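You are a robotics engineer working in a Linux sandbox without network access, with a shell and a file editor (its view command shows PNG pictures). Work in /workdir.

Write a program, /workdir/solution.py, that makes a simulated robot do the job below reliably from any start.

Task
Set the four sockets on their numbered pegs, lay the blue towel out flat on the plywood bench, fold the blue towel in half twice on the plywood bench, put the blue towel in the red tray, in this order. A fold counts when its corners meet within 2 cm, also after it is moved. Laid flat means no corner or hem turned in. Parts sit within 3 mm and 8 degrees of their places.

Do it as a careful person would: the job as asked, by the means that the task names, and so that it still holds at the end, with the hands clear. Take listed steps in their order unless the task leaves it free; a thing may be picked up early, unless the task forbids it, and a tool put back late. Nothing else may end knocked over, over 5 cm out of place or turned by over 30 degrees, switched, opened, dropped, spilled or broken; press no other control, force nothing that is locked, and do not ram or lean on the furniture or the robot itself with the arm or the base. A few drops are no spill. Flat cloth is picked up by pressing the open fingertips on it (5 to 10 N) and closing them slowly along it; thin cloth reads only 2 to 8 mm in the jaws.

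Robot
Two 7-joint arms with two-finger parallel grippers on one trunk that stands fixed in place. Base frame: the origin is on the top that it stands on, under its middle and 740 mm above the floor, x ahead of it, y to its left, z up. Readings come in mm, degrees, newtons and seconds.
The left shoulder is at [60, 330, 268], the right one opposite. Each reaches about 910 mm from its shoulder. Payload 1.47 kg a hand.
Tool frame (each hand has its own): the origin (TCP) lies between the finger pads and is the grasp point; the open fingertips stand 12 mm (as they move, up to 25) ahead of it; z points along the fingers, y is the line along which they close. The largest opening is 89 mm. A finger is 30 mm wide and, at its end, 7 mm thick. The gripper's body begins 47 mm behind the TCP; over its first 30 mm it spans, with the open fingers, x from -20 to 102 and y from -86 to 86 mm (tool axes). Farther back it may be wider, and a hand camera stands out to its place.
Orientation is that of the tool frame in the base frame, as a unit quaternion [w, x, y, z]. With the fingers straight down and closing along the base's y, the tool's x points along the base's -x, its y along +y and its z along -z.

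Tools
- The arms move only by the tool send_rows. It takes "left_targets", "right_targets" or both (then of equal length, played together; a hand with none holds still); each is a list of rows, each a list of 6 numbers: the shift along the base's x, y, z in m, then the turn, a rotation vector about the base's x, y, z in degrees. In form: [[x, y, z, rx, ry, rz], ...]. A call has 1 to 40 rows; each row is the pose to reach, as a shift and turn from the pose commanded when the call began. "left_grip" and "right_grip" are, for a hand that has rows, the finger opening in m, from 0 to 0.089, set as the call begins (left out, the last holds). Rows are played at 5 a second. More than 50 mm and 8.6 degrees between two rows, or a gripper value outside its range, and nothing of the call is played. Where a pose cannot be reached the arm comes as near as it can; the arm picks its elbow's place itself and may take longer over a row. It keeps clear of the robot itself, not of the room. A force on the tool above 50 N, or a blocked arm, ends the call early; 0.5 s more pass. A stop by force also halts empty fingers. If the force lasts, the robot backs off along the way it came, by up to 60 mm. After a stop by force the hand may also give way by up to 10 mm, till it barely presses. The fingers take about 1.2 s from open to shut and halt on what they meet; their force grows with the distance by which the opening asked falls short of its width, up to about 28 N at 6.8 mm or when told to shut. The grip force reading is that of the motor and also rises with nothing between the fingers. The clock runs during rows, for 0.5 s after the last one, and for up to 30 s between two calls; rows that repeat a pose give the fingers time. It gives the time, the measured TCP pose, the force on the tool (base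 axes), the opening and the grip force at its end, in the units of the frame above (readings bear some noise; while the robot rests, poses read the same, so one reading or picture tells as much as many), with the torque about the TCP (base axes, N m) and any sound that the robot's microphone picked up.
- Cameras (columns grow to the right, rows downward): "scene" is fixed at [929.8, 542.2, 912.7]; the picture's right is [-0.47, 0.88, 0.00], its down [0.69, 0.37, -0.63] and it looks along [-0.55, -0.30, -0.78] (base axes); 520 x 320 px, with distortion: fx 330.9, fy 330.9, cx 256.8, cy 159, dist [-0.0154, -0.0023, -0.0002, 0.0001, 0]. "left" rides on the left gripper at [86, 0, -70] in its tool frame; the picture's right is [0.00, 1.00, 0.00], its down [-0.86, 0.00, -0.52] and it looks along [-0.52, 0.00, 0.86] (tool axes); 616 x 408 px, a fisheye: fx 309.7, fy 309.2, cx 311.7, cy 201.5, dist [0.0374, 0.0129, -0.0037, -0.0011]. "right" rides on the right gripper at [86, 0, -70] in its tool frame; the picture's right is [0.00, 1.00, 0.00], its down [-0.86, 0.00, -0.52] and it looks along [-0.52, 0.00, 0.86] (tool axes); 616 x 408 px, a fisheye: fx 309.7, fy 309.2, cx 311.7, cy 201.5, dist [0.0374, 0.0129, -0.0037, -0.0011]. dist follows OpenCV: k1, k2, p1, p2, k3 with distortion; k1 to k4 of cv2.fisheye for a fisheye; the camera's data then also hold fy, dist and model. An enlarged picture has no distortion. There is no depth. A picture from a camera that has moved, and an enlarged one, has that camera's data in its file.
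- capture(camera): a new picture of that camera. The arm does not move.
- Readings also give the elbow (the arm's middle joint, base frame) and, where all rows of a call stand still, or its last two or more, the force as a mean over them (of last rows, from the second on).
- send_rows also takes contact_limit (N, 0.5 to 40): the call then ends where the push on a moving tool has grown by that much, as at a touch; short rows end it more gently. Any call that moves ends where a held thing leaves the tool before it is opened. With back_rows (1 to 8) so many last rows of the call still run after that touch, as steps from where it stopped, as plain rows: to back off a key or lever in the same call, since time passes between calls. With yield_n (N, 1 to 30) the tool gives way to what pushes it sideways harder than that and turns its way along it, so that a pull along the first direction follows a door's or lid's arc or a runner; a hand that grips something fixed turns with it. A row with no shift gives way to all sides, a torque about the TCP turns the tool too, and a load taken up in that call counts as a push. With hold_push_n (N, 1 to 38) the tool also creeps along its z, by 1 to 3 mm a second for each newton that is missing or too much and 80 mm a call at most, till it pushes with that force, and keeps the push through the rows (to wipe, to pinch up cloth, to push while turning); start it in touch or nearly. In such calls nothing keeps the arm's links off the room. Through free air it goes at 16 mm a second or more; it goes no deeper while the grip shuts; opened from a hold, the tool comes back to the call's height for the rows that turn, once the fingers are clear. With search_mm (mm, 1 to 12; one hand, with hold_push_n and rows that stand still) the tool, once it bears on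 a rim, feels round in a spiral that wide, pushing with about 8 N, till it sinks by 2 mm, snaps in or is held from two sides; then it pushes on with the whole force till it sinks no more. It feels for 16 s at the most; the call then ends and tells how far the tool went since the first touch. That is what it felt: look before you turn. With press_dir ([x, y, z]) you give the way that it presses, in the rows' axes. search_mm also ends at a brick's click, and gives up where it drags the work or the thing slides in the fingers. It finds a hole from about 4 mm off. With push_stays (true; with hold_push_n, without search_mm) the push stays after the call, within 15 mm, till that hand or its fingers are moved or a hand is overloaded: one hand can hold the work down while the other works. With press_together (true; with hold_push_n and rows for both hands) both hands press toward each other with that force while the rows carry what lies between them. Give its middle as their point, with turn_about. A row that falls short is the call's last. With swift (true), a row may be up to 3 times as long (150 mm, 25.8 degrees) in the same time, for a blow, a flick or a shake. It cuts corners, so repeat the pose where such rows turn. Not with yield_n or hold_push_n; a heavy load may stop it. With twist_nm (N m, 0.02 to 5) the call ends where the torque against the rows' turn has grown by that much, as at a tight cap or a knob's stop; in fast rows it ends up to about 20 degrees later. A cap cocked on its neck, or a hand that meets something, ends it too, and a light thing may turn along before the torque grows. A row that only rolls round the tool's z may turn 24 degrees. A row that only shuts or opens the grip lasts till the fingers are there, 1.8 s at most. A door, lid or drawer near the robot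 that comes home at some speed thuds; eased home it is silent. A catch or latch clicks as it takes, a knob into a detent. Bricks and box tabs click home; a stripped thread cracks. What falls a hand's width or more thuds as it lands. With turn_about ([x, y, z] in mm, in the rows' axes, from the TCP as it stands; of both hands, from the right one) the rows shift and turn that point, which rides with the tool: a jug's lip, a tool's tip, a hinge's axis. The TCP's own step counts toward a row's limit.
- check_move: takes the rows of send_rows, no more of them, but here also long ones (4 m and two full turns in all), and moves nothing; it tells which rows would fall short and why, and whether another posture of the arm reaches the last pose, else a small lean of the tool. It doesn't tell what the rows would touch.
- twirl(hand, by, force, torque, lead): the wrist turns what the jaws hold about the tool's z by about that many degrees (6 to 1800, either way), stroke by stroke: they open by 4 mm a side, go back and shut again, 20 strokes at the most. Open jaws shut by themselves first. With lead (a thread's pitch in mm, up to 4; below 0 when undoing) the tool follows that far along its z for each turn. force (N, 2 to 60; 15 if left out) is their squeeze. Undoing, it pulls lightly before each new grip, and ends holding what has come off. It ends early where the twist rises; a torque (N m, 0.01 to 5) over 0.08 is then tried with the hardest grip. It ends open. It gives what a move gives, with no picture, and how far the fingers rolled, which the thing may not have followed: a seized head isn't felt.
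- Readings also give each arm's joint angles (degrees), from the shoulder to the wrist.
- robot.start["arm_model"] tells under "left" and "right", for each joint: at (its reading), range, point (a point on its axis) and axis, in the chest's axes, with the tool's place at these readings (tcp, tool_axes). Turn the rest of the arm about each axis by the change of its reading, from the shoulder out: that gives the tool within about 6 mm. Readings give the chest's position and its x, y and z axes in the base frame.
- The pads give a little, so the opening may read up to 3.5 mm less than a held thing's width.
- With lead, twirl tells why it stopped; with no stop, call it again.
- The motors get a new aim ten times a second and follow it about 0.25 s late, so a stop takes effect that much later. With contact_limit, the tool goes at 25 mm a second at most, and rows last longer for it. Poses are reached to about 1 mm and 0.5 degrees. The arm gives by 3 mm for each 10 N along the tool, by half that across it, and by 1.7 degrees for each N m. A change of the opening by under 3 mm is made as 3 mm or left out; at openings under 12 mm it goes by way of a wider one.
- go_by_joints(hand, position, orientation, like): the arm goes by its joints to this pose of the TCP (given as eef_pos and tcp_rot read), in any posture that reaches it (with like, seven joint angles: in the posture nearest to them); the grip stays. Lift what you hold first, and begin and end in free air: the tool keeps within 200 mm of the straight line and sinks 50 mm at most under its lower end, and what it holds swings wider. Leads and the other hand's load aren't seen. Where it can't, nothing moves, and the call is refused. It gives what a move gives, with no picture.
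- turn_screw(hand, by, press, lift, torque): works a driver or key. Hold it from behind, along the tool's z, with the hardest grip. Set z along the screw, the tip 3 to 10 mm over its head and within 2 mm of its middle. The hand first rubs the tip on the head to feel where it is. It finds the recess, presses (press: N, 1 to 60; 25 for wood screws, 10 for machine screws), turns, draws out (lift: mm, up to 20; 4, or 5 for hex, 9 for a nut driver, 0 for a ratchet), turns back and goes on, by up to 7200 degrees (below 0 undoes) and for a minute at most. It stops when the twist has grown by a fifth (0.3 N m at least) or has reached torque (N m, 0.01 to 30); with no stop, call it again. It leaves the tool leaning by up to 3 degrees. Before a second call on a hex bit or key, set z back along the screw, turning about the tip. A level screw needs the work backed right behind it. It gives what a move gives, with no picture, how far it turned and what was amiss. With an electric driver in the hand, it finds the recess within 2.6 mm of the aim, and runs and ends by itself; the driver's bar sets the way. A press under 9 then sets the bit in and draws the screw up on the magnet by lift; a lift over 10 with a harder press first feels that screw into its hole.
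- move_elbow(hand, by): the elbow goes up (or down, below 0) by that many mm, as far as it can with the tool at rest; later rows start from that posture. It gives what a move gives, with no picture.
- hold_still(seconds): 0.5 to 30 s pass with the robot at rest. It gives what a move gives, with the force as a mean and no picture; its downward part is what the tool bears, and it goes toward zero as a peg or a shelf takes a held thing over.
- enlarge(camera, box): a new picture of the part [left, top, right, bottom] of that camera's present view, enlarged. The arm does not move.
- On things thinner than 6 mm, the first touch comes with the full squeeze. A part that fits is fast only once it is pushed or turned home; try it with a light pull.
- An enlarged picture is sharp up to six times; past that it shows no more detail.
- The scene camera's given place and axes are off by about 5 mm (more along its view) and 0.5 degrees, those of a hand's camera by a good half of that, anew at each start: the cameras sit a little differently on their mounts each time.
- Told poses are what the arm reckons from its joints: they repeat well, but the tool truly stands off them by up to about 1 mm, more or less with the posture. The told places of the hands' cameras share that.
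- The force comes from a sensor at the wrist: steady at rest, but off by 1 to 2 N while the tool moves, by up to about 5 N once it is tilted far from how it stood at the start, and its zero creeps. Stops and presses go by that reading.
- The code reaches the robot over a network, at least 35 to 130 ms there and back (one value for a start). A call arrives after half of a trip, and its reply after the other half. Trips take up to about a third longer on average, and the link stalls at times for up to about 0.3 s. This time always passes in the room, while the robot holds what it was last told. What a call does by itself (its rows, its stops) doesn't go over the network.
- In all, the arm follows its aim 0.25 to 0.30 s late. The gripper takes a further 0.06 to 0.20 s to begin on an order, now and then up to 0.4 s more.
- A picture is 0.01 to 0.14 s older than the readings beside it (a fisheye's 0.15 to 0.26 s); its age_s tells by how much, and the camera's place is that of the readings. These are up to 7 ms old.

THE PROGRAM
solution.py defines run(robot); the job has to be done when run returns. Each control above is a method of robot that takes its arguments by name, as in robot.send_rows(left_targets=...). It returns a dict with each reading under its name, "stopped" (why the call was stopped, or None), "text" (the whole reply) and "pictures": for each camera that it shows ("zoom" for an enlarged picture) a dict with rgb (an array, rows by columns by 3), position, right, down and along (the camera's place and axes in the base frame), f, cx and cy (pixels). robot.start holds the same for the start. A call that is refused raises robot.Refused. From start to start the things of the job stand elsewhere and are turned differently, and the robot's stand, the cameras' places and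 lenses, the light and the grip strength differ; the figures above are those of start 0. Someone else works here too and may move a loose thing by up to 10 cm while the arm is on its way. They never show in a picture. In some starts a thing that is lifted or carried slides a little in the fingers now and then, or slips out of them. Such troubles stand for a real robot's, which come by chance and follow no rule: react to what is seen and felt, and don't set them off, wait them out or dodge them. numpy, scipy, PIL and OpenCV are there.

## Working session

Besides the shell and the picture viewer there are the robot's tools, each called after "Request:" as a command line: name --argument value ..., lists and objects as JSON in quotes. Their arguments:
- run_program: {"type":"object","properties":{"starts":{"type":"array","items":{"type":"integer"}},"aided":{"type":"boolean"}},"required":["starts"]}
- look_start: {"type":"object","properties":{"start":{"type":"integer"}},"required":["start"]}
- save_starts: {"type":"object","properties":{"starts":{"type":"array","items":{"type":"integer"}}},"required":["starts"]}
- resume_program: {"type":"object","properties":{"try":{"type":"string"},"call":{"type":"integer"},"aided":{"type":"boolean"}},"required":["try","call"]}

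Start 0 reads:
t: 0.0
left_eef_pos: [464.0, 397.1, 268.2]
left_tcp_rot: [0.0, 0.001, 1.0, -0.001]
left_wrist_force: [0.0, 0.0, 0.0]
left_moment: [0.0, 0.0, 0.0]
left_grip_width: 88.8
left_grip_force: 0.1
left_joint angles: [-68.2, -21.9, 51.3, 123.2, 18.0, 71.9, 155.2]
left_elbow: [69.1, 241.0, 552.1]
right_eef_pos: [536.6, -1.7, 288.6]
right_tcp_rot: [0.001, 0.0, 1.0, 0.0]
right_wrist_force: [0.0, 0.0, 0.0]
right_moment: [0.0, 0.0, 0.0]
right_grip_width: 88.8
right_grip_force: 0.0
right_joint angles: [15.1, 22.1, 25.2, 80.3, -9.4, 79.6, -139.6]
right_elbow: [202.9, -267.9, 522.0]
chest position: [-0.1, -0.1, 268.0]
chest axes: [[1.0, -0.0002, 0.0], [0.0002, 1.0, 0.0], [0.0, 0.0, 1.0]]
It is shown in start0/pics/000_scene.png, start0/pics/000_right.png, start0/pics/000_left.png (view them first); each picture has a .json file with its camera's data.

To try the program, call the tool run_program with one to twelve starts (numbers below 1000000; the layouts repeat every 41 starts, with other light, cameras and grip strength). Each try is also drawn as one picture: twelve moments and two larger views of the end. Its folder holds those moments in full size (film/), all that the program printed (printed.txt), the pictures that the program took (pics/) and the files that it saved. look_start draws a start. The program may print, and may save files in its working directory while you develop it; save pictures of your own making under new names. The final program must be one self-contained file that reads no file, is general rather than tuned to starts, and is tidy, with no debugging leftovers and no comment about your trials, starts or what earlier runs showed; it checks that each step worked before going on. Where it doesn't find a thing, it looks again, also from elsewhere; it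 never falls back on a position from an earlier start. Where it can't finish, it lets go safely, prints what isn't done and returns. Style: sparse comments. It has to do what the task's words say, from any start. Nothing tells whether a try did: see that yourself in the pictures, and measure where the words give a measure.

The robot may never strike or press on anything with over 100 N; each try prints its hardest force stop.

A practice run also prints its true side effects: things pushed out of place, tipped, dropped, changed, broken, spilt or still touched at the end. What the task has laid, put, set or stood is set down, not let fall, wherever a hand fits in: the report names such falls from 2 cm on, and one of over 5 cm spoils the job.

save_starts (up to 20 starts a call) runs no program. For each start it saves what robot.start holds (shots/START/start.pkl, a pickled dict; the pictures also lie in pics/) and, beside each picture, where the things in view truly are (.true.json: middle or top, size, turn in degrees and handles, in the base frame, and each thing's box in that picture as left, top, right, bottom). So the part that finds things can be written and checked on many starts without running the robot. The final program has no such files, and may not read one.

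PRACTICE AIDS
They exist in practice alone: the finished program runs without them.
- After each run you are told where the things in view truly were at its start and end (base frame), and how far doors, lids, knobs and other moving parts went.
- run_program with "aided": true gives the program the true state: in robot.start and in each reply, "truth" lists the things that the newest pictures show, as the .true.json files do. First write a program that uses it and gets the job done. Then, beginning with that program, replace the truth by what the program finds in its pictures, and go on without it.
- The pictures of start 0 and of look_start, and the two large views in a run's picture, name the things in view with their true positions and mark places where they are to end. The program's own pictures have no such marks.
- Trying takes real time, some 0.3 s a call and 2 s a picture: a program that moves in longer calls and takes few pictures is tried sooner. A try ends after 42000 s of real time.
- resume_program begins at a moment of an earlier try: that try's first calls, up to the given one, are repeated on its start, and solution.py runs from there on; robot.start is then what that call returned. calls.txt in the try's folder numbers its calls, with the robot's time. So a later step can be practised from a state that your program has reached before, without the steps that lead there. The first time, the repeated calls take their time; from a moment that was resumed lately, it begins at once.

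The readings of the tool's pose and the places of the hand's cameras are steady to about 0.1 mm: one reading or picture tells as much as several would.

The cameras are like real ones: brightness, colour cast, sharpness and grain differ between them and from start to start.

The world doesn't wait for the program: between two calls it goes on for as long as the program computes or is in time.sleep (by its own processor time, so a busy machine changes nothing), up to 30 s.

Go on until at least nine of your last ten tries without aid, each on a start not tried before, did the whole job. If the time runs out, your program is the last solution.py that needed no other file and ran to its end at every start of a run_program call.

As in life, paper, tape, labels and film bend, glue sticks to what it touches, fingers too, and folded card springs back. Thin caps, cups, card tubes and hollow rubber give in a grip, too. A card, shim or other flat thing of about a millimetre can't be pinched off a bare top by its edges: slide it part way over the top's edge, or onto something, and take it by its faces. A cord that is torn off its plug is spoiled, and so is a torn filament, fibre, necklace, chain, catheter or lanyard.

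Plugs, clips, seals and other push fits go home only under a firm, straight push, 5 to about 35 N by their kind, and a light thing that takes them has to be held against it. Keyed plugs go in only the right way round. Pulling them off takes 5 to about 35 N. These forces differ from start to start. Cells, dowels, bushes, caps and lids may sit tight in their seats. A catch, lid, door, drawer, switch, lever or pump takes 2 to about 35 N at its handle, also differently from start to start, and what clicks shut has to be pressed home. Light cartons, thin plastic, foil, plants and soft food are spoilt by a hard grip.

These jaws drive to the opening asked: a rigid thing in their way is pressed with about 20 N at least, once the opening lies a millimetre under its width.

```bash
cd /workdir; ls -laR . | head -50; cat start0/pics/*.json; nproc; free -g; python3 -c "import cv2,numpy,scipy;print(cv2.__version__,numpy.__version__,scipy.__version__)"
```

```text
.:
total 16
drwxr-xr-x  4 agent agent 4096 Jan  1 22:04 .
drwxr-xr-x 22 root  root  4096 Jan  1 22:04 ..
drwxr-xr-x  2 agent agent 4096 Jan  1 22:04 pics
drwxr-xr-x  3 agent agent 4096 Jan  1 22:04 start0

./pics:
total 8
drwxr-xr-x 2 agent agent 4096 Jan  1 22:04 .
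drwxr-xr-x 4 agent agent 4096 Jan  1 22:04 ..

./start0:
total 12
drwxr-xr-x 3 agent agent 4096 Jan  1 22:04 .
drwxr-xr-x 4 agent agent 4096 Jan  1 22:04 ..
drwxr-xr-x 2 agent agent 4096 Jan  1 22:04 pics

./start0/pics:
total 840
drwxr-xr-x 2 agent agent   4096 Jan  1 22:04 .
drwxr-xr-x 3 agent agent   4096 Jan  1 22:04 ..
-rw-r--r-- 1 agent agent    271 Jan  1  1970 000_left.json
-rw-r--r-- 1 agent agent 294017 Jan  1  1970 000_left.png
-rw-r--r-- 1 agent agent    265 Jan  1  1970 000_right.json
-rw-r--r-- 1 agent agent 335815 Jan  1  1970 000_right.png
-rw-r--r-- 1 agent agent    274 Jan  1  1970 000_scene.json
-rw-r--r-- 1 agent agent 205202 Jan  1  1970 000_scene.png
{"position": [376.8, 397.6, 337.5], "right": [0.0011, 1.0, -0.0014], "down": [0.8565, -0.0002, 0.5161], "along": [0.5161, -0.0019, -0.8565], "f": 309.7, "cx": 311.7, "cy": 201.5, "fy": 309.2, "dist": [0.0374, 0.0129, -0.0037, -0.0011], "model": "fisheye", "age_s": 0.202}{"position": [450.3, -1.5, 357.5], "right": [0.0005, 1.0, 0.0003], "down": [0.8555, -0.0005, 0.5178], "along": [0.5178, 0.0, -0.8555], "f": 309.7, "cx": 311.7, "cy": 201.5, "fy": 309.2, "dist": [0.0374, 0.0129, -0.0037, -0.0011], "model": "fisheye", "age_s": 0.212}{"position": [929.8, 542.2, 912.7], "right": [-0.4707, 0.8823, 0.0], "down": [0.687, 0.3665, -0.6275], "along": [-0.5536, -0.2954, -0.7786], "f": 330.9, "cx": 256.8, "cy": 159.0, "fy": 330.9, "dist": [-0.0154, -0.0023, -0.0002, 0.0001, 0], "model": "radial", "age_s": 0.056}2
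               total        used        free      shared  buff/cache   available
Mem:               3           0           3           0           0           3
Swap:              0           0           0
4.12.0 2.3.5 1.16.1
```

View /workdir/start0/pics/000_scene.png

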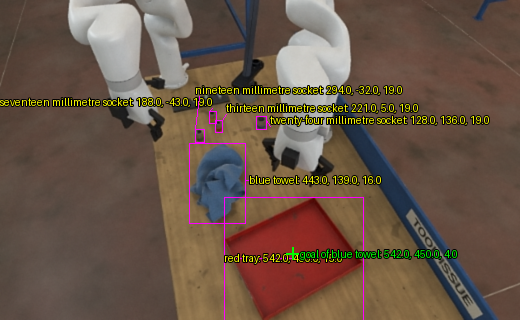

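View /workdir/start0/pics/000_right.png

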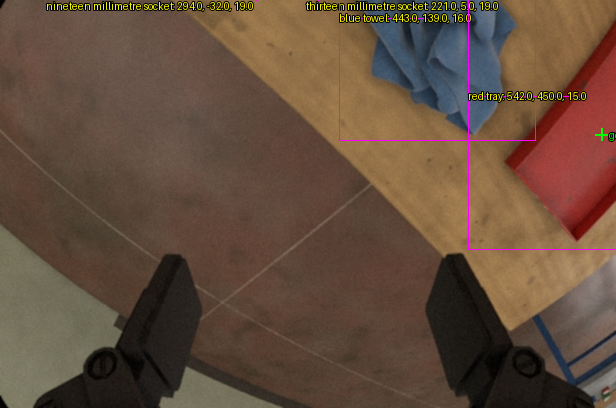

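View /workdir/start0/pics/000_left.png

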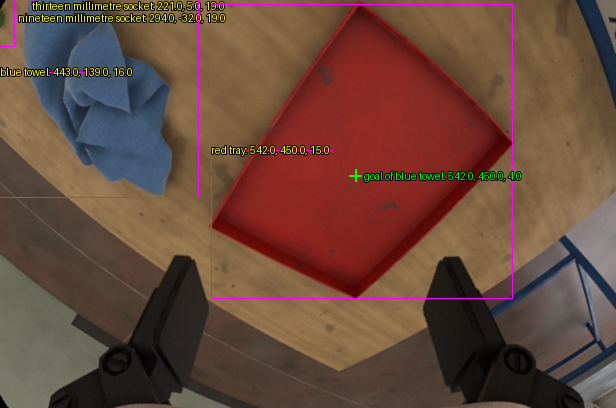

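Request:
save_starts --starts '[0,1,2,3,4,5,6,7,8,9,10,11,12,13,14,15,16,17,18,19]'

```text
shots/0: start.pkl, pics/000_scene.true.json, pics/000_right.true.json, pics/000_left.true.json
shots/1: start.pkl, pics/000_scene.true.json, pics/000_right.true.json, pics/000_left.true.json
shots/2: start.pkl, pics/000_scene.true.json, pics/000_right.true.json, pics/000_left.true.json
shots/3: start.pkl, pics/000_scene.true.json, pics/000_right.true.json, pics/000_left.true.json
shots/4: start.pkl, pics/000_scene.true.json, pics/000_right.true.json, pics/000_left.true.json
shots/5: start.pkl, pics/000_scene.true.json, pics/000_right.true.json, pics/000_left.true.json
shots/6: start.pkl, pics/000_scene.true.json, pics/000_right.true.json, pics/000_left.true.json
shots/7: start.pkl, pics/000_scene.true.json, pics/000_right.true.json, pics/000_left.true.json
shots/8: start.pkl, pics/000_scene.true.json, pics/000_right.true.json, pics/000_left.true.json
shots/9: start.pkl, pics/000_scene.true.json, pics/000_right.true.json, pics/000_left.true.json
shots/10: start.pkl, pics/000_scene.true.json, pics/000_right.true.json, pics/000_left.true.json
shots/11: start.pkl, pics/000_scene.true.json, pics/000_right.true.json, pics/000_left.true.json
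shots/12: start.pkl, pics/000_scene.true.json, pics/000_right.true.json, pics/000_left.true.json
shots/13: start.pkl, pics/000_scene.true.json, pics/000_right.true.json, pics/000_left.true.json
shots/14: start.pkl, pics/000_scene.true.json, pics/000_right.true.json, pics/000_left.true.json
shots/15: start.pkl, pics/000_scene.true.json, pics/000_right.true.json, pics/000_left.true.json
shots/16: start.pkl, pics/000_scene.true.json, pics/000_right.true.json, pics/000_left.true.json
shots/17: start.pkl, pics/000_scene.true.json, pics/000_right.true.json, pics/000_left.true.json
shots/18: start.pkl, pics/000_scene.true.json, pics/000_right.true.json, pics/000_left.true.json
shots/19: start.pkl, pics/000_scene.true.json, pics/000_right.true.json, pics/000_left.true.json
```

Request:
look_start --start 1

```text
t: 0.0
left_eef_pos: [455.9, 420.7, 304.1]
left_tcp_rot: [0.0, 0.001, 1.0, 0.0]
left_wrist_force: [0.0, 0.0, 0.0]
left_moment: [0.0, 0.0, 0.0]
left_grip_width: 88.7
left_grip_force: 0.0
left_joint angles: [-51.9, -17.5, 33.9, 119.0, 10.0, 75.8, 158.2]
left_elbow: [54.0, 275.0, 561.0]
right_eef_pos: [462.1, 29.1, 303.1]
right_tcp_rot: [0.0, 0.0, 1.0, 0.0]
right_wrist_force: [0.0, 0.0, 0.0]
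right_moment: [0.0, 0.0, 0.0]
right_grip_width: 88.7
right_grip_force: 0.1
right_joint angles: [34.5, 12.0, 8.3, 89.9, -1.7, 78.2, -137.1]
right_elbow: [147.8, -260.8, 544.0]
chest position: [0.0, -0.1, 268.1]
chest axes: [[1.0, -0.0002, 0.0], [0.0002, 1.0, 0.0], [0.0, 0.0, 1.0]]
pictures: runs/002_start1/pics/000_scene.png, runs/002_start1/pics/000_right.png, runs/002_start1/pics/000_left.png
```

Request:
save_starts --starts '[20,21,22,23,24,25,26,27,28,29,30,31,32,33,34,35,36,37,38,39]'

```text
shots/20: start.pkl, pics/000_scene.true.json, pics/000_right.true.json, pics/000_left.true.json
shots/21: start.pkl, pics/000_scene.true.json, pics/000_right.true.json, pics/000_left.true.json
shots/22: start.pkl, pics/000_scene.true.json, pics/000_right.true.json, pics/000_left.true.json
shots/23: start.pkl, pics/000_scene.true.json, pics/000_right.true.json, pics/000_left.true.json
shots/24: start.pkl, pics/000_scene.true.json, pics/000_right.true.json, pics/000_left.true.json
shots/25: start.pkl, pics/000_scene.true.json, pics/000_right.true.json, pics/000_left.true.json
shots/26: start.pkl, pics/000_scene.true.json, pics/000_right.true.json, pics/000_left.true.json
shots/27: start.pkl, pics/000_scene.true.json, pics/000_right.true.json, pics/000_left.true.json
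shots/28: start.pkl, pics/000_scene.true.json, pics/000_right.true.json, pics/000_left.true.json
shots/29: start.pkl, pics/000_scene.true.json, pics/000_right.true.json, pics/000_left.true.json
shots/30: start.pkl, pics/000_scene.true.json, pics/000_right.true.json, pics/000_left.true.json
shots/31: start.pkl, pics/000_scene.true.json, pics/000_right.true.json, pics/000_left.true.json
shots/32: start.pkl, pics/000_scene.true.json, pics/000_right.true.json, pics/000_left.true.json
shots/33: start.pkl, pics/000_scene.true.json, pics/000_right.true.json, pics/000_left.true.json
shots/34: start.pkl, pics/000_scene.true.json, pics/000_right.true.json, pics/000_left.true.json
shots/35: start.pkl, pics/000_scene.true.json, pics/000_right.true.json, pics/000_left.true.json
shots/36: start.pkl, pics/000_scene.true.json, pics/000_right.true.json, pics/000_left.true.json
shots/37: start.pkl, pics/000_scene.true.json, pics/000_right.true.json, pics/000_left.true.json
shots/38: start.pkl, pics/000_scene.true.json, pics/000_right.true.json, pics/000_left.true.json
shots/39: start.pkl, pics/000_scene.true.json, pics/000_right.true.json, pics/000_left.true.json
```

```bash
cd /workdir; ls shots/0 shots/0/pics; cat shots/0/pics/000_scene.true.json; echo; python3 -c "
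import pickle
d=pickle.load(open('shots/0/start.pkl','rb'))
for k,v in d.items():
    if k=='pictures':
        for c,p in v.items(): print(c,{a:(b.shape if hasattr(b,'shape') and b.ndim>1 else b) for a,b in p.items()})
    else: print(k,repr(v))
"
```

```text
shots/0:
pics
start.pkl

shots/0/pics:
000_left.json
000_left.png
000_left.true.json
000_right.json
000_right.png
000_right.true.json
000_scene.json
000_scene.png
000_scene.true.json
{"time_s": 0.0, "things": [{"name": "thirteen millimetre socket", "centre": [221.0, 5.0, 19.0], "size": [23.0, 23.0, 38.0], "yaw": 171.0, "tilt": 0, "foot_top_z": [0.0, 38.0], "box": [215, 120, 222, 132]}, {"name": "seventeen millimetre socket", "centre": [188.0, -43.0, 19.0], "size": [25.0, 25.0, 38.0], "yaw": -121.0, "tilt": 0, "foot_top_z": [0.0, 38.0], "box": [209, 111, 216, 123]}, {"name": "nineteen millimetre socket", "centre": [294.0, -32.0, 19.0], "size": [28.0, 28.0, 38.0], "yaw": 137.0, "tilt": 0, "foot_top_z": [0.0, 38.0], "box": [195, 129, 204, 142]}, {"name": "twenty-four millimetre socket", "centre": [128.0, 136.0, 19.0], "size": [35.0, 35.0, 38.0], "yaw": -59.0, "tilt": 0, "foot_top_z": [0.0, 38.0], "box": [256, 116, 266, 129]}, {"name": "blue towel", "centre": [443.0, 139.0, 16.0], "corners": [[428.0, 235.0, 4.0], [289.0, 63.0, 20.0], [503.0, 67.0, 1.0], [566.0, 201.0, 7.0]], "top_z": 53.0, "own_corners": [[408.0, 83.0, 1.0], [549.0, 162.0, 1.0], [514.0, 208.0, 23.0], [303.0, 75.0, 1.0]], "lies_open": 0.28, "box": [189, 143, 245, 223]}, {"name": "plywood bench", "top": [318.0, 247.0, 0.0], "size": [1290.0, 690.0], "yaw": 45.0}, {"name": "red tray", "top": [542.0, 450.0, 4.0], "size": [230.0, 300.0], "yaw": 56.0}, {"name": "red tray", "centre": [542.0, 450.0, 15.0], "size": [240.0, 310.0, 30.0], "yaw": 56.0, "tilt": 0,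 "foot_top_z": [0.0, 30.0], "box": [224, 197, 363, 322]}]}
stopped None
text 't: 0.0\nleft_eef_pos: [464.0, 397.1, 268.2]\nleft_tcp_rot: [0.0, 0.001, 1.0, -0.001]\nleft_wrist_force: [0.0, 0.0, 0.0]\nleft_moment: [0.0, 0.0, 0.0]\nleft_grip_width: 88.8\nleft_grip_force: 0.1\nleft_joint angles: [-68.2, -21.9, 51.3, 123.2, 18.0, 71.9, 155.2]\nleft_elbow: [69.1, 241.0, 552.1]\nright_eef_pos: [536.6, -1.7, 288.6]\nright_tcp_rot: [0.001, 0.0, 1.0, 0.0]\nright_wrist_force: [0.0, 0.0, 0.0]\nright_moment: [0.0, 0.0, 0.0]\nright_grip_width: 88.8\nright_grip_force: 0.0\nright_joint angles: [15.1, 22.1, 25.2, 80.3, -9.4, 79.6, -139.6]\nright_elbow: [202.9, -267.9, 522.0]\nchest position: [-0.1, -0.1, 268.0]\nchest axes: [[1.0, -0.0002, 0.0], [0.0002, 1.0, 0.0], [0.0, 0.0, 1.0]]'
t 0.0
left_eef_pos [464.0, 397.1, 268.2]
left_tcp_rot [0.0, 0.001, 1.0, -0.001]
left_wrist_force [0.0, 0.0, 0.0]
left_moment [0.0, 0.0, 0.0]
left_grip_width 88.8
left_grip_force 0.1
left_joint angles [-68.2, -21.9, 51.3, 123.2, 18.0, 71.9, 155.2]
left_elbow [69.1, 241.0, 552.1]
right_eef_pos [536.6, -1.7, 288.6]
right_tcp_rot [0.001, 0.0, 1.0, 0.0]
right_wrist_force [0.0, 0.0, 0.0]
right_moment [0.0, 0.0, 0.0]
right_grip_width 88.8
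right_grip_force 0.0
right_joint angles [15.1, 22.1, 25.2, 80.3, -9.4, 79.6, -139.6]
right_elbow [202.9, -267.9, 522.0]
chest position [-0.1, -0.1, 268.0]
chest axes [[1.0, -0.0002, 0.0], [0.0002, 1.0, 0.0], [0.0, 0.0, 1.0]]
scene {'position': array([929.8, 542.2, 912.7]), 'right': array([-0.4707,  0.8823,  0.    ]), 'down': array([ 0.687 ,  0.3665, -0.6275]), 'along': array([-0.5536, -0.2954, -0.7786]), 'f': 330.9, 'cx': 256.8, 'cy': 159.0, 'fy': 330.9, 'dist': array([-0.0154, -0.0023, -0.0002,  0.0001,  0.    ]), 'model': 'radial', 'age_s': 0.056, 'rgb': (320, 520, 3)}
right {'position': array([450.3,  -1.5, 357.5]), 'right': array([5.e-04, 1.e+00, 3.e-04]), 'down': array([ 8.555e-01, -5.000e-04,  5.178e-01]), 'along': array([ 0.5178,  0.    , -0.8555]), 'f': 309.7, 'cx': 311.7, 'cy': 201.5, 'fy': 309.2, 'dist': array([ 0.0374,  0.0129, -0.0037, -0.0011]), 'model': 'fisheye', 'age_s': 0.212, 'rgb': (408, 616, 3)}
left {'position': array([376.8, 397.6, 337.5]), 'right': array([ 0.0011,  1.    , -0.0014]), 'down': array([ 8.565e-01, -2.000e-04,  5.161e-01]), 'along': array([ 0.5161, -0.0019, -0.8565]), 'f': 309.7, 'cx': 311.7, 'cy': 201.5, 'fy': 309.2, 'dist': array([ 0.0374,  0.0129, -0.0037, -0.0011]), 'model': 'fisheye', 'age_s': 0.202, 'rgb': (408, 616, 3)}
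arm_model {'left': {'at': [-68.25, -21.95, 51.35, 123.19, 17.95, 71.87, 155.15], 'range': [[-175.0, 175.0], [-116.0, 118.0], [-175.0, 175.0], [-3.0, 181.0], [-175.0, 175.0], [-95.0, 178.0], [-175.0, 175.0]], 'point': [[60.0, 330.0, 0.0], [60.0, 330.0, 0.0], [19.4, 228.3, 271.8], [68.8, 241.3, 284.1], [395.1, 365.7, 247.1], [395.1, 365.7, 247.1], [464.0, 397.5, 150.0]], 'axis': [[0.0, 0.0, -1.0], [-0.9288, 0.3706, 0.0], [0.1385, 0.3471, -0.9275], [-0.3116, 0.9043, 0.2919], [-0.8625, -0.3981, 0.3124], [-0.4194, 0.9078, -0.0009], [0.0008, 0.0014, 1.0]], 'slides': [False, False, False, False, False, False, False], 'tcp': [463.9, 397.2, 0.2], 'tool_axes': [[-1.0, 0.0009, 0.0008], [0.0009, 1.0, -0.0014], [-0.0008, -0.0014, -1.0]]}, 'right': {'at': [15.11, 22.09, 25.19, 80.29, -9.42, 79.63, -139.64], 'range': [[-175.0, 175.0], [-116.0, 118.0], [-175.0, 175.0], [-3.0, 181.0], [-175.0, 175.0], [-95.0, 178.0], [-175.0, 175.0]], 'point': [[60.0, -330.0, 0.0], [60.0, -330.0, 0.0], [166.4, -301.3, 271.5], [203.1, -268.2, 253.6], [478.5, -50.8, 267.5], [478.5, -50.8, 267.5], [536.5, -1.6, 170.5]], 'axis': [[0.0, 0.0, 1.0], [-0.2606, 0.9654, 0.0], [0.3631, 0.098, 0.9266], [-0.6165, 0.7709, 0.1601], [0.7498, 0.6369, -0.1793], [-0.6475, 0.762, -0.0009], [0.0012, -0.0002, -1.0]], 'slides': [False, False, False, False, False, False, False], 'tcp': [536.7, -1.7, 20.7], 'tool_axes': [[-1.0, 0.0001, -0.0012], [0.0001, 1.0, -0.0002], [0.0012, -0.0002, -1.0]]}}
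```

```bash
cd /workdir; mkdir -p tmp; python3 -c "
import json,cv2,numpy as np
for s in range(40):
    t=json.load(open(f'shots/{s}/pics/000_scene.true.json'))
    c=json.load(open(f'shots/{s}/pics/000_scene.json'))
    o=[]
    for th in t['things']:
        n=th['name'].replace(' millimetre socket','')
        if 'socket' in th['name']: o.append(n[:5]+str([int(x) for x in th['centre']])+('T%d'%th['tilt'] if th['tilt'] else ''))
        elif 'towel' in n: o.append('towel'+str([int(x) for x in th['centre']])+str(th['lies_open']))
        else: o.append(n[:7]+str([int(x) for x in th.get('centre',th.get('top'))])+str([int(x) for x in th['size']])+str(int(th['yaw'])))
    print(s,[int(x) for x in c['position']],' '.join(o).replace(', ',','))
for k in range(4):
    ims=[cv2.imread(f'shots/{s}/pics/000_scene.png') for s in range(k*12,min(40,k*12+12))]
    for i,im in enumerate(ims): cv2.putText(im,str(k*12+i),(5,25),0,0.8,(0,255,255),2)
    while len(ims)<12: ims.append(ims[0]*0)
    cv2.imwrite(f'tmp/m{k}.png',np.vstack([np.hstack(ims[i*3:i*3+3]) for i in range(4)]))
"
```

```text
0 [929, 542, 912] thirt[221,5,19] seven[188,-43,19] ninet[294,-32,19] twent[128,136,19] towel[443,139,16]0.28 plywood[318,247,0][1290,690]45 red tra[542,450,4][230,300]56 red tra[542,450,15][240,310,30]56
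1 [972, -472, 673] thirt[214,53,19] seven[307,3,19] ninet[269,-128,19] twent[165,97,19] towel[378,228,15]0.25 plywood[318,247,0][1290,690]45 red tra[630,457,4][230,300]27 red tra[630,457,15][240,310,30]27
2 [635, -657, 1002] thirt[350,121,19] seven[129,98,19] ninet[217,-82,19] twent[267,-21,19] towel[246,-216,15]0.26 plywood[300,-250,0][1290,690]-90 red tra[208,-663,4][230,300]-92 red tra[208,-663,15][240,310,30]-92
3 [940, 718, 770] thirt[334,-87,19] seven[231,64,19] ninet[351,40,19] twent[140,-26,19] towel[390,137,18]0.24 plywood[318,247,0][1290,690]45 red tra[616,393,4][230,300]26 red tra[616,393,15][240,310,30]26
4 [651, -554, 749] thirt[206,113,19] seven[261,-33,19] ninet[329,-20,19] twent[84,179,19] towel[428,205,19]0.27 plywood[318,247,0][1290,690]45 red tra[557,451,4][230,300]43 red tra[557,451,15][240,310,30]43
5 [651, 928, 824] thirt[234,83,19] seven[320,-147,19] ninet[256,-164,19] twent[294,-60,19] towel[423,107,16]0.26 plywood[318,247,0][1290,690]45 red tra[637,469,4][230,300]52
6 [456, 780, 855] thirt[365,-336,19] seven[238,-214,19] ninet[218,-300,19] twent[442,-166,19] towel[300,21,16]0.25 plywood[150,0,0][1290,690]90 red tra[308,428,4][230,300]98
7 [931, -589, 1111] thirt[75,16,19] seven[285,-185,19] ninet[129,147,19] twent[236,-88,19] towel[381,144,16]0.26 plywood[318,247,0][1290,690]45 red tra[602,400,4][230,300]60 red tra[602,400,15][240,310,30]60
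8 [1011, 505, 894] thirt[312,-146,19] seven[256,-12,19] ninet[203,128,19] twent[286,-220,19] towel[320,179,17]0.23 plywood[318,247,0][1290,690]45 red tra[605,436,4][230,300]29 red tra[605,436,15][240,310,30]29
9 [525, -643, 748] thirt[237,-56,19] seven[283,-187,19] ninet[133,98,19] twent[13,152,19] towel[344,145,18]0.24 plywood[318,247,0][1290,690]45 red tra[648,537,4][230,300]30 red tra[648,537,15][240,310,30]30
10 [1007, 276, 968] thirt[139,19,19] seven[65,126,19] ninet[273,-126,19] twent[336,-115,19] towel[420,186,16]0.25 plywood[318,247,0][1290,690]45 red tra[544,427,4][230,300]58 red tra[544,427,15][240,310,30]58
11 [969, 599, 993] thirt[188,129,19] seven[175,-18,19] ninet[374,-71,19] twent[327,-28,19] towel[378,203,16]0.25 plywood[318,247,0][1290,690]45 red tra[673,522,4][230,300]28
12 [864, 675, 909] thirt[83,152,19] seven[284,19,19] ninet[172,-24,19] twent[104,-234,19] towel[453,164,20]0.26 plywood[318,247,0][1290,690]45 red tra[655,463,4][230,300]50 red tra[655,463,15][240,310,30]50
13 [982, 377, 781] thirt[444,-233,19] seven[431,-165,19] ninet[367,-175,19] twent[262,-132,19] towel[294,134,15]0.25 plywood[150,100,0][1290,690]90 red tra[254,539,4][230,300]78 red tra[254,539,15][240,310,30]78
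14 [649, -565, 759] thirt[90,134,19] seven[275,-70,19] ninet[252,-143,19] twent[233,24,19] towel[422,105,16]0.26 plywood[318,247,0][1290,690]45 red tra[636,456,4][230,300]31 red tra[636,456,15][240,310,30]31
15 [1238, -630, 858] thirt[274,-134,19] seven[322,-169,19] ninet[178,-2,19] twent[275,-12,19] towel[454,199,16]0.27 plywood[318,247,0][1290,690]45 red tra[605,472,4][230,300]49 red tra[605,472,15][240,310,30]49
16 [1154, -143, 694] thirt[261,-151,19] seven[82,85,19] ninet[268,5,19] twent[331,-14,19] towel[447,113,17]0.26 plywood[318,247,0][1290,690]45 red tra[611,393,4][230,300]54 red tra[611,393,15][240,310,30]54
17 [748, 252, 990] thirt[343,-196,19] seven[368,-134,19] ninet[84,-220,19] twent[267,-134,19] towel[312,106,16]0.24 plywood[150,100,0][1290,690]90 red tra[301,484,4][230,300]102
18 [953, -484, 1114] thirt[402,-35,19] seven[212,4,19] ninet[115,97,19] twent[65,183,19] towel[419,176,18]0.26 plywood[318,247,0][1290,690]45 red tra[609,362,4][230,300]56 red tra[609,362,15][240,310,30]56
19 [847, 654, 923] thirt[132,129,19] seven[303,-152,19] ninet[112,24,19] twent[275,-78,19] towel[420,200,16]0.26 plywood[318,247,0][1290,690]45 red tra[601,451,4][230,300]57 red tra[601,451,15][240,310,30]57
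20 [1095, 1081, 1079] thirt[322,-184,19] seven[144,4,19] ninet[280,-61,19] twent[153,123,19] towel[359,200,16]0.27 plywood[318,247,0][1290,690]45 red tra[650,521,4][230,300]73
21 [600, 865, 784] thirt[201,-143,19] seven[111,-35,19] ninet[179,-80,19] twent[3,-168,19] towel[233,107,15]0.26 plywood[150,100,0][1290,690]90 red tra[193,534,4][230,300]83
22 [861, -604, 671] thirt[286,-77,19] seven[221,-107,19] ninet[104,46,19] twent[250,15,19] towel[388,137,15]0.24 plywood[318,247,0][1290,690]45 red tra[615,488,4][230,300]48 red tra[615,488,15][240,310,30]48
23 [947, 668, 959] thirt[208,-118,19] seven[349,-188,19] ninet[124,86,19] twent[268,-139,19] towel[347,130,17]0.26 plywood[318,247,0][1290,690]45 red tra[616,507,4][230,300]67 red tra[616,507,15][240,310,30]67
24 [996, -86, 870] thirt[297,-137,19] seven[376,-22,19] ninet[148,90,19] twent[-2,142,19] towel[427,216,15]0.25 plywood[318,247,0][1290,690]45 red tra[599,411,4][230,300]33 red tra[599,411,15][240,310,30]33
25 [411, -737, 679] thirt[238,-156,19] seven[407,-38,19] ninet[306,-6,19] twent[144,3,19] towel[381,222,20]0.26 plywood[318,247,0][1290,690]45 red tra[618,472,4][230,300]63 red tra[618,472,15][240,310,30]63
26 [1175, 422, 1249] thirt[246,-100,19] seven[337,-109,19] ninet[386,-59,19] twent[237,-263,19] towel[383,191,23]0.25 plywood[318,247,0][1290,690]45 red tra[639,459,4][230,300]40 red tra[639,459,15][240,310,30]40
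27 [483, 1009, 722] thirt[376,-128,19] seven[212,25,19] ninet[281,-6,19] twent[139,168,19] towel[375,230,21]0.25 plywood[318,247,0][1290,690]45 red tra[662,422,4][230,300]33
28 [1186, -590, 949] thirt[419,-2,19] seven[155,5,19] ninet[113,204,19] twent[266,57,19] towel[428,131,17]0.25 plywood[318,247,0][1290,690]45 red tra[634,516,4][230,300]24 red tra[634,516,15][240,310,30]24
29 [1183, 625, 1236] thirt[234,-141,19] seven[313,-140,19] ninet[246,29,19] twent[148,95,19] towel[420,159,15]0.27 plywood[318,247,0][1290,690]45 red tra[705,463,4][230,300]49 red tra[705,463,15][240,310,30]49
30 [1059, 23, 1136] thirt[77,-64,19] seven[326,-19,19] ninet[406,-64,19] twent[449,-269,19] towel[256,136,17]0.26 plywood[150,100,0][1290,690]90 red tra[312,412,4][230,300]91 red tra[312,412,15][240,310,30]91
31 [916, -471, 837] thirt[290,-232,19] seven[292,-94,19] ninet[276,48,19] twent[236,-29,19] towel[421,244,17]0.26 plywood[318,247,0][1290,690]45 red tra[617,461,4][230,300]21 red tra[617,461,15][240,310,30]21
32 [809, -754, 1041] thirt[152,28,19] seven[267,-112,19] ninet[235,-4,19] twent[281,35,19] towel[432,125,16]0.26 plywood[318,247,0][1290,690]45 red tra[598,499,4][230,300]54 red tra[598,499,15][240,310,30]54
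33 [1032, 284, 1014] thirt[273,-16,19] seven[231,-56,19] ninet[366,-28,19] twent[164,155,19] towel[433,189,20]0.28 plywood[318,247,0][1290,690]45 red tra[639,465,4][230,300]20 red tra[639,465,15][240,310,30]20
34 [1030, 295, 1024] thirt[147,16,19] seven[213,6,19] ninet[334,22,19] twent[207,-113,19] towel[449,151,23]0.25 plywood[318,247,0][1290,690]45 red tra[639,483,4][230,300]28 red tra[639,483,15][240,310,30]28
35 [1019, 550, 1258] thirt[261,8,19] seven[215,86,19] ninet[177,138,19] twent[340,23,19] towel[428,133,19]0.25 plywood[318,247,0][1290,690]45 red tra[576,445,4][230,300]47 red tra[576,445,15][240,310,30]47
36 [795, 647, 915] thirt[132,69,19] seven[209,63,19] ninet[159,119,19] twent[282,-5,19] towel[421,140,15]0.28 plywood[318,247,0][1290,690]45 red tra[568,411,4][230,300]62 red tra[568,411,15][240,310,30]62
37 [1110, 354, 929] thirt[326,32,19] seven[358,-96,19] ninet[97,196,19] twent[290,-176,19] towel[415,233,18]0.26 plywood[318,247,0][1290,690]45 red tra[665,546,4][230,300]62 red tra[665,546,15][240,310,30]62
38 [1485, -579, 1410] thirt[116,-76,19] seven[322,-5,19] ninet[364,129,19] twent[214,-84,19] towel[248,-260,16]0.27 plywood[300,-250,0][1290,690]-90 red tra[216,-684,4][230,300]-114
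39 [1115, 440, 879] thirt[317,-8,19] seven[213,-48,19] ninet[114,192,19] twent[67,138,19] towel[441,116,16]0.26 plywood[318,247,0][1290,690]45 red tra[674,466,4][230,300]68
```

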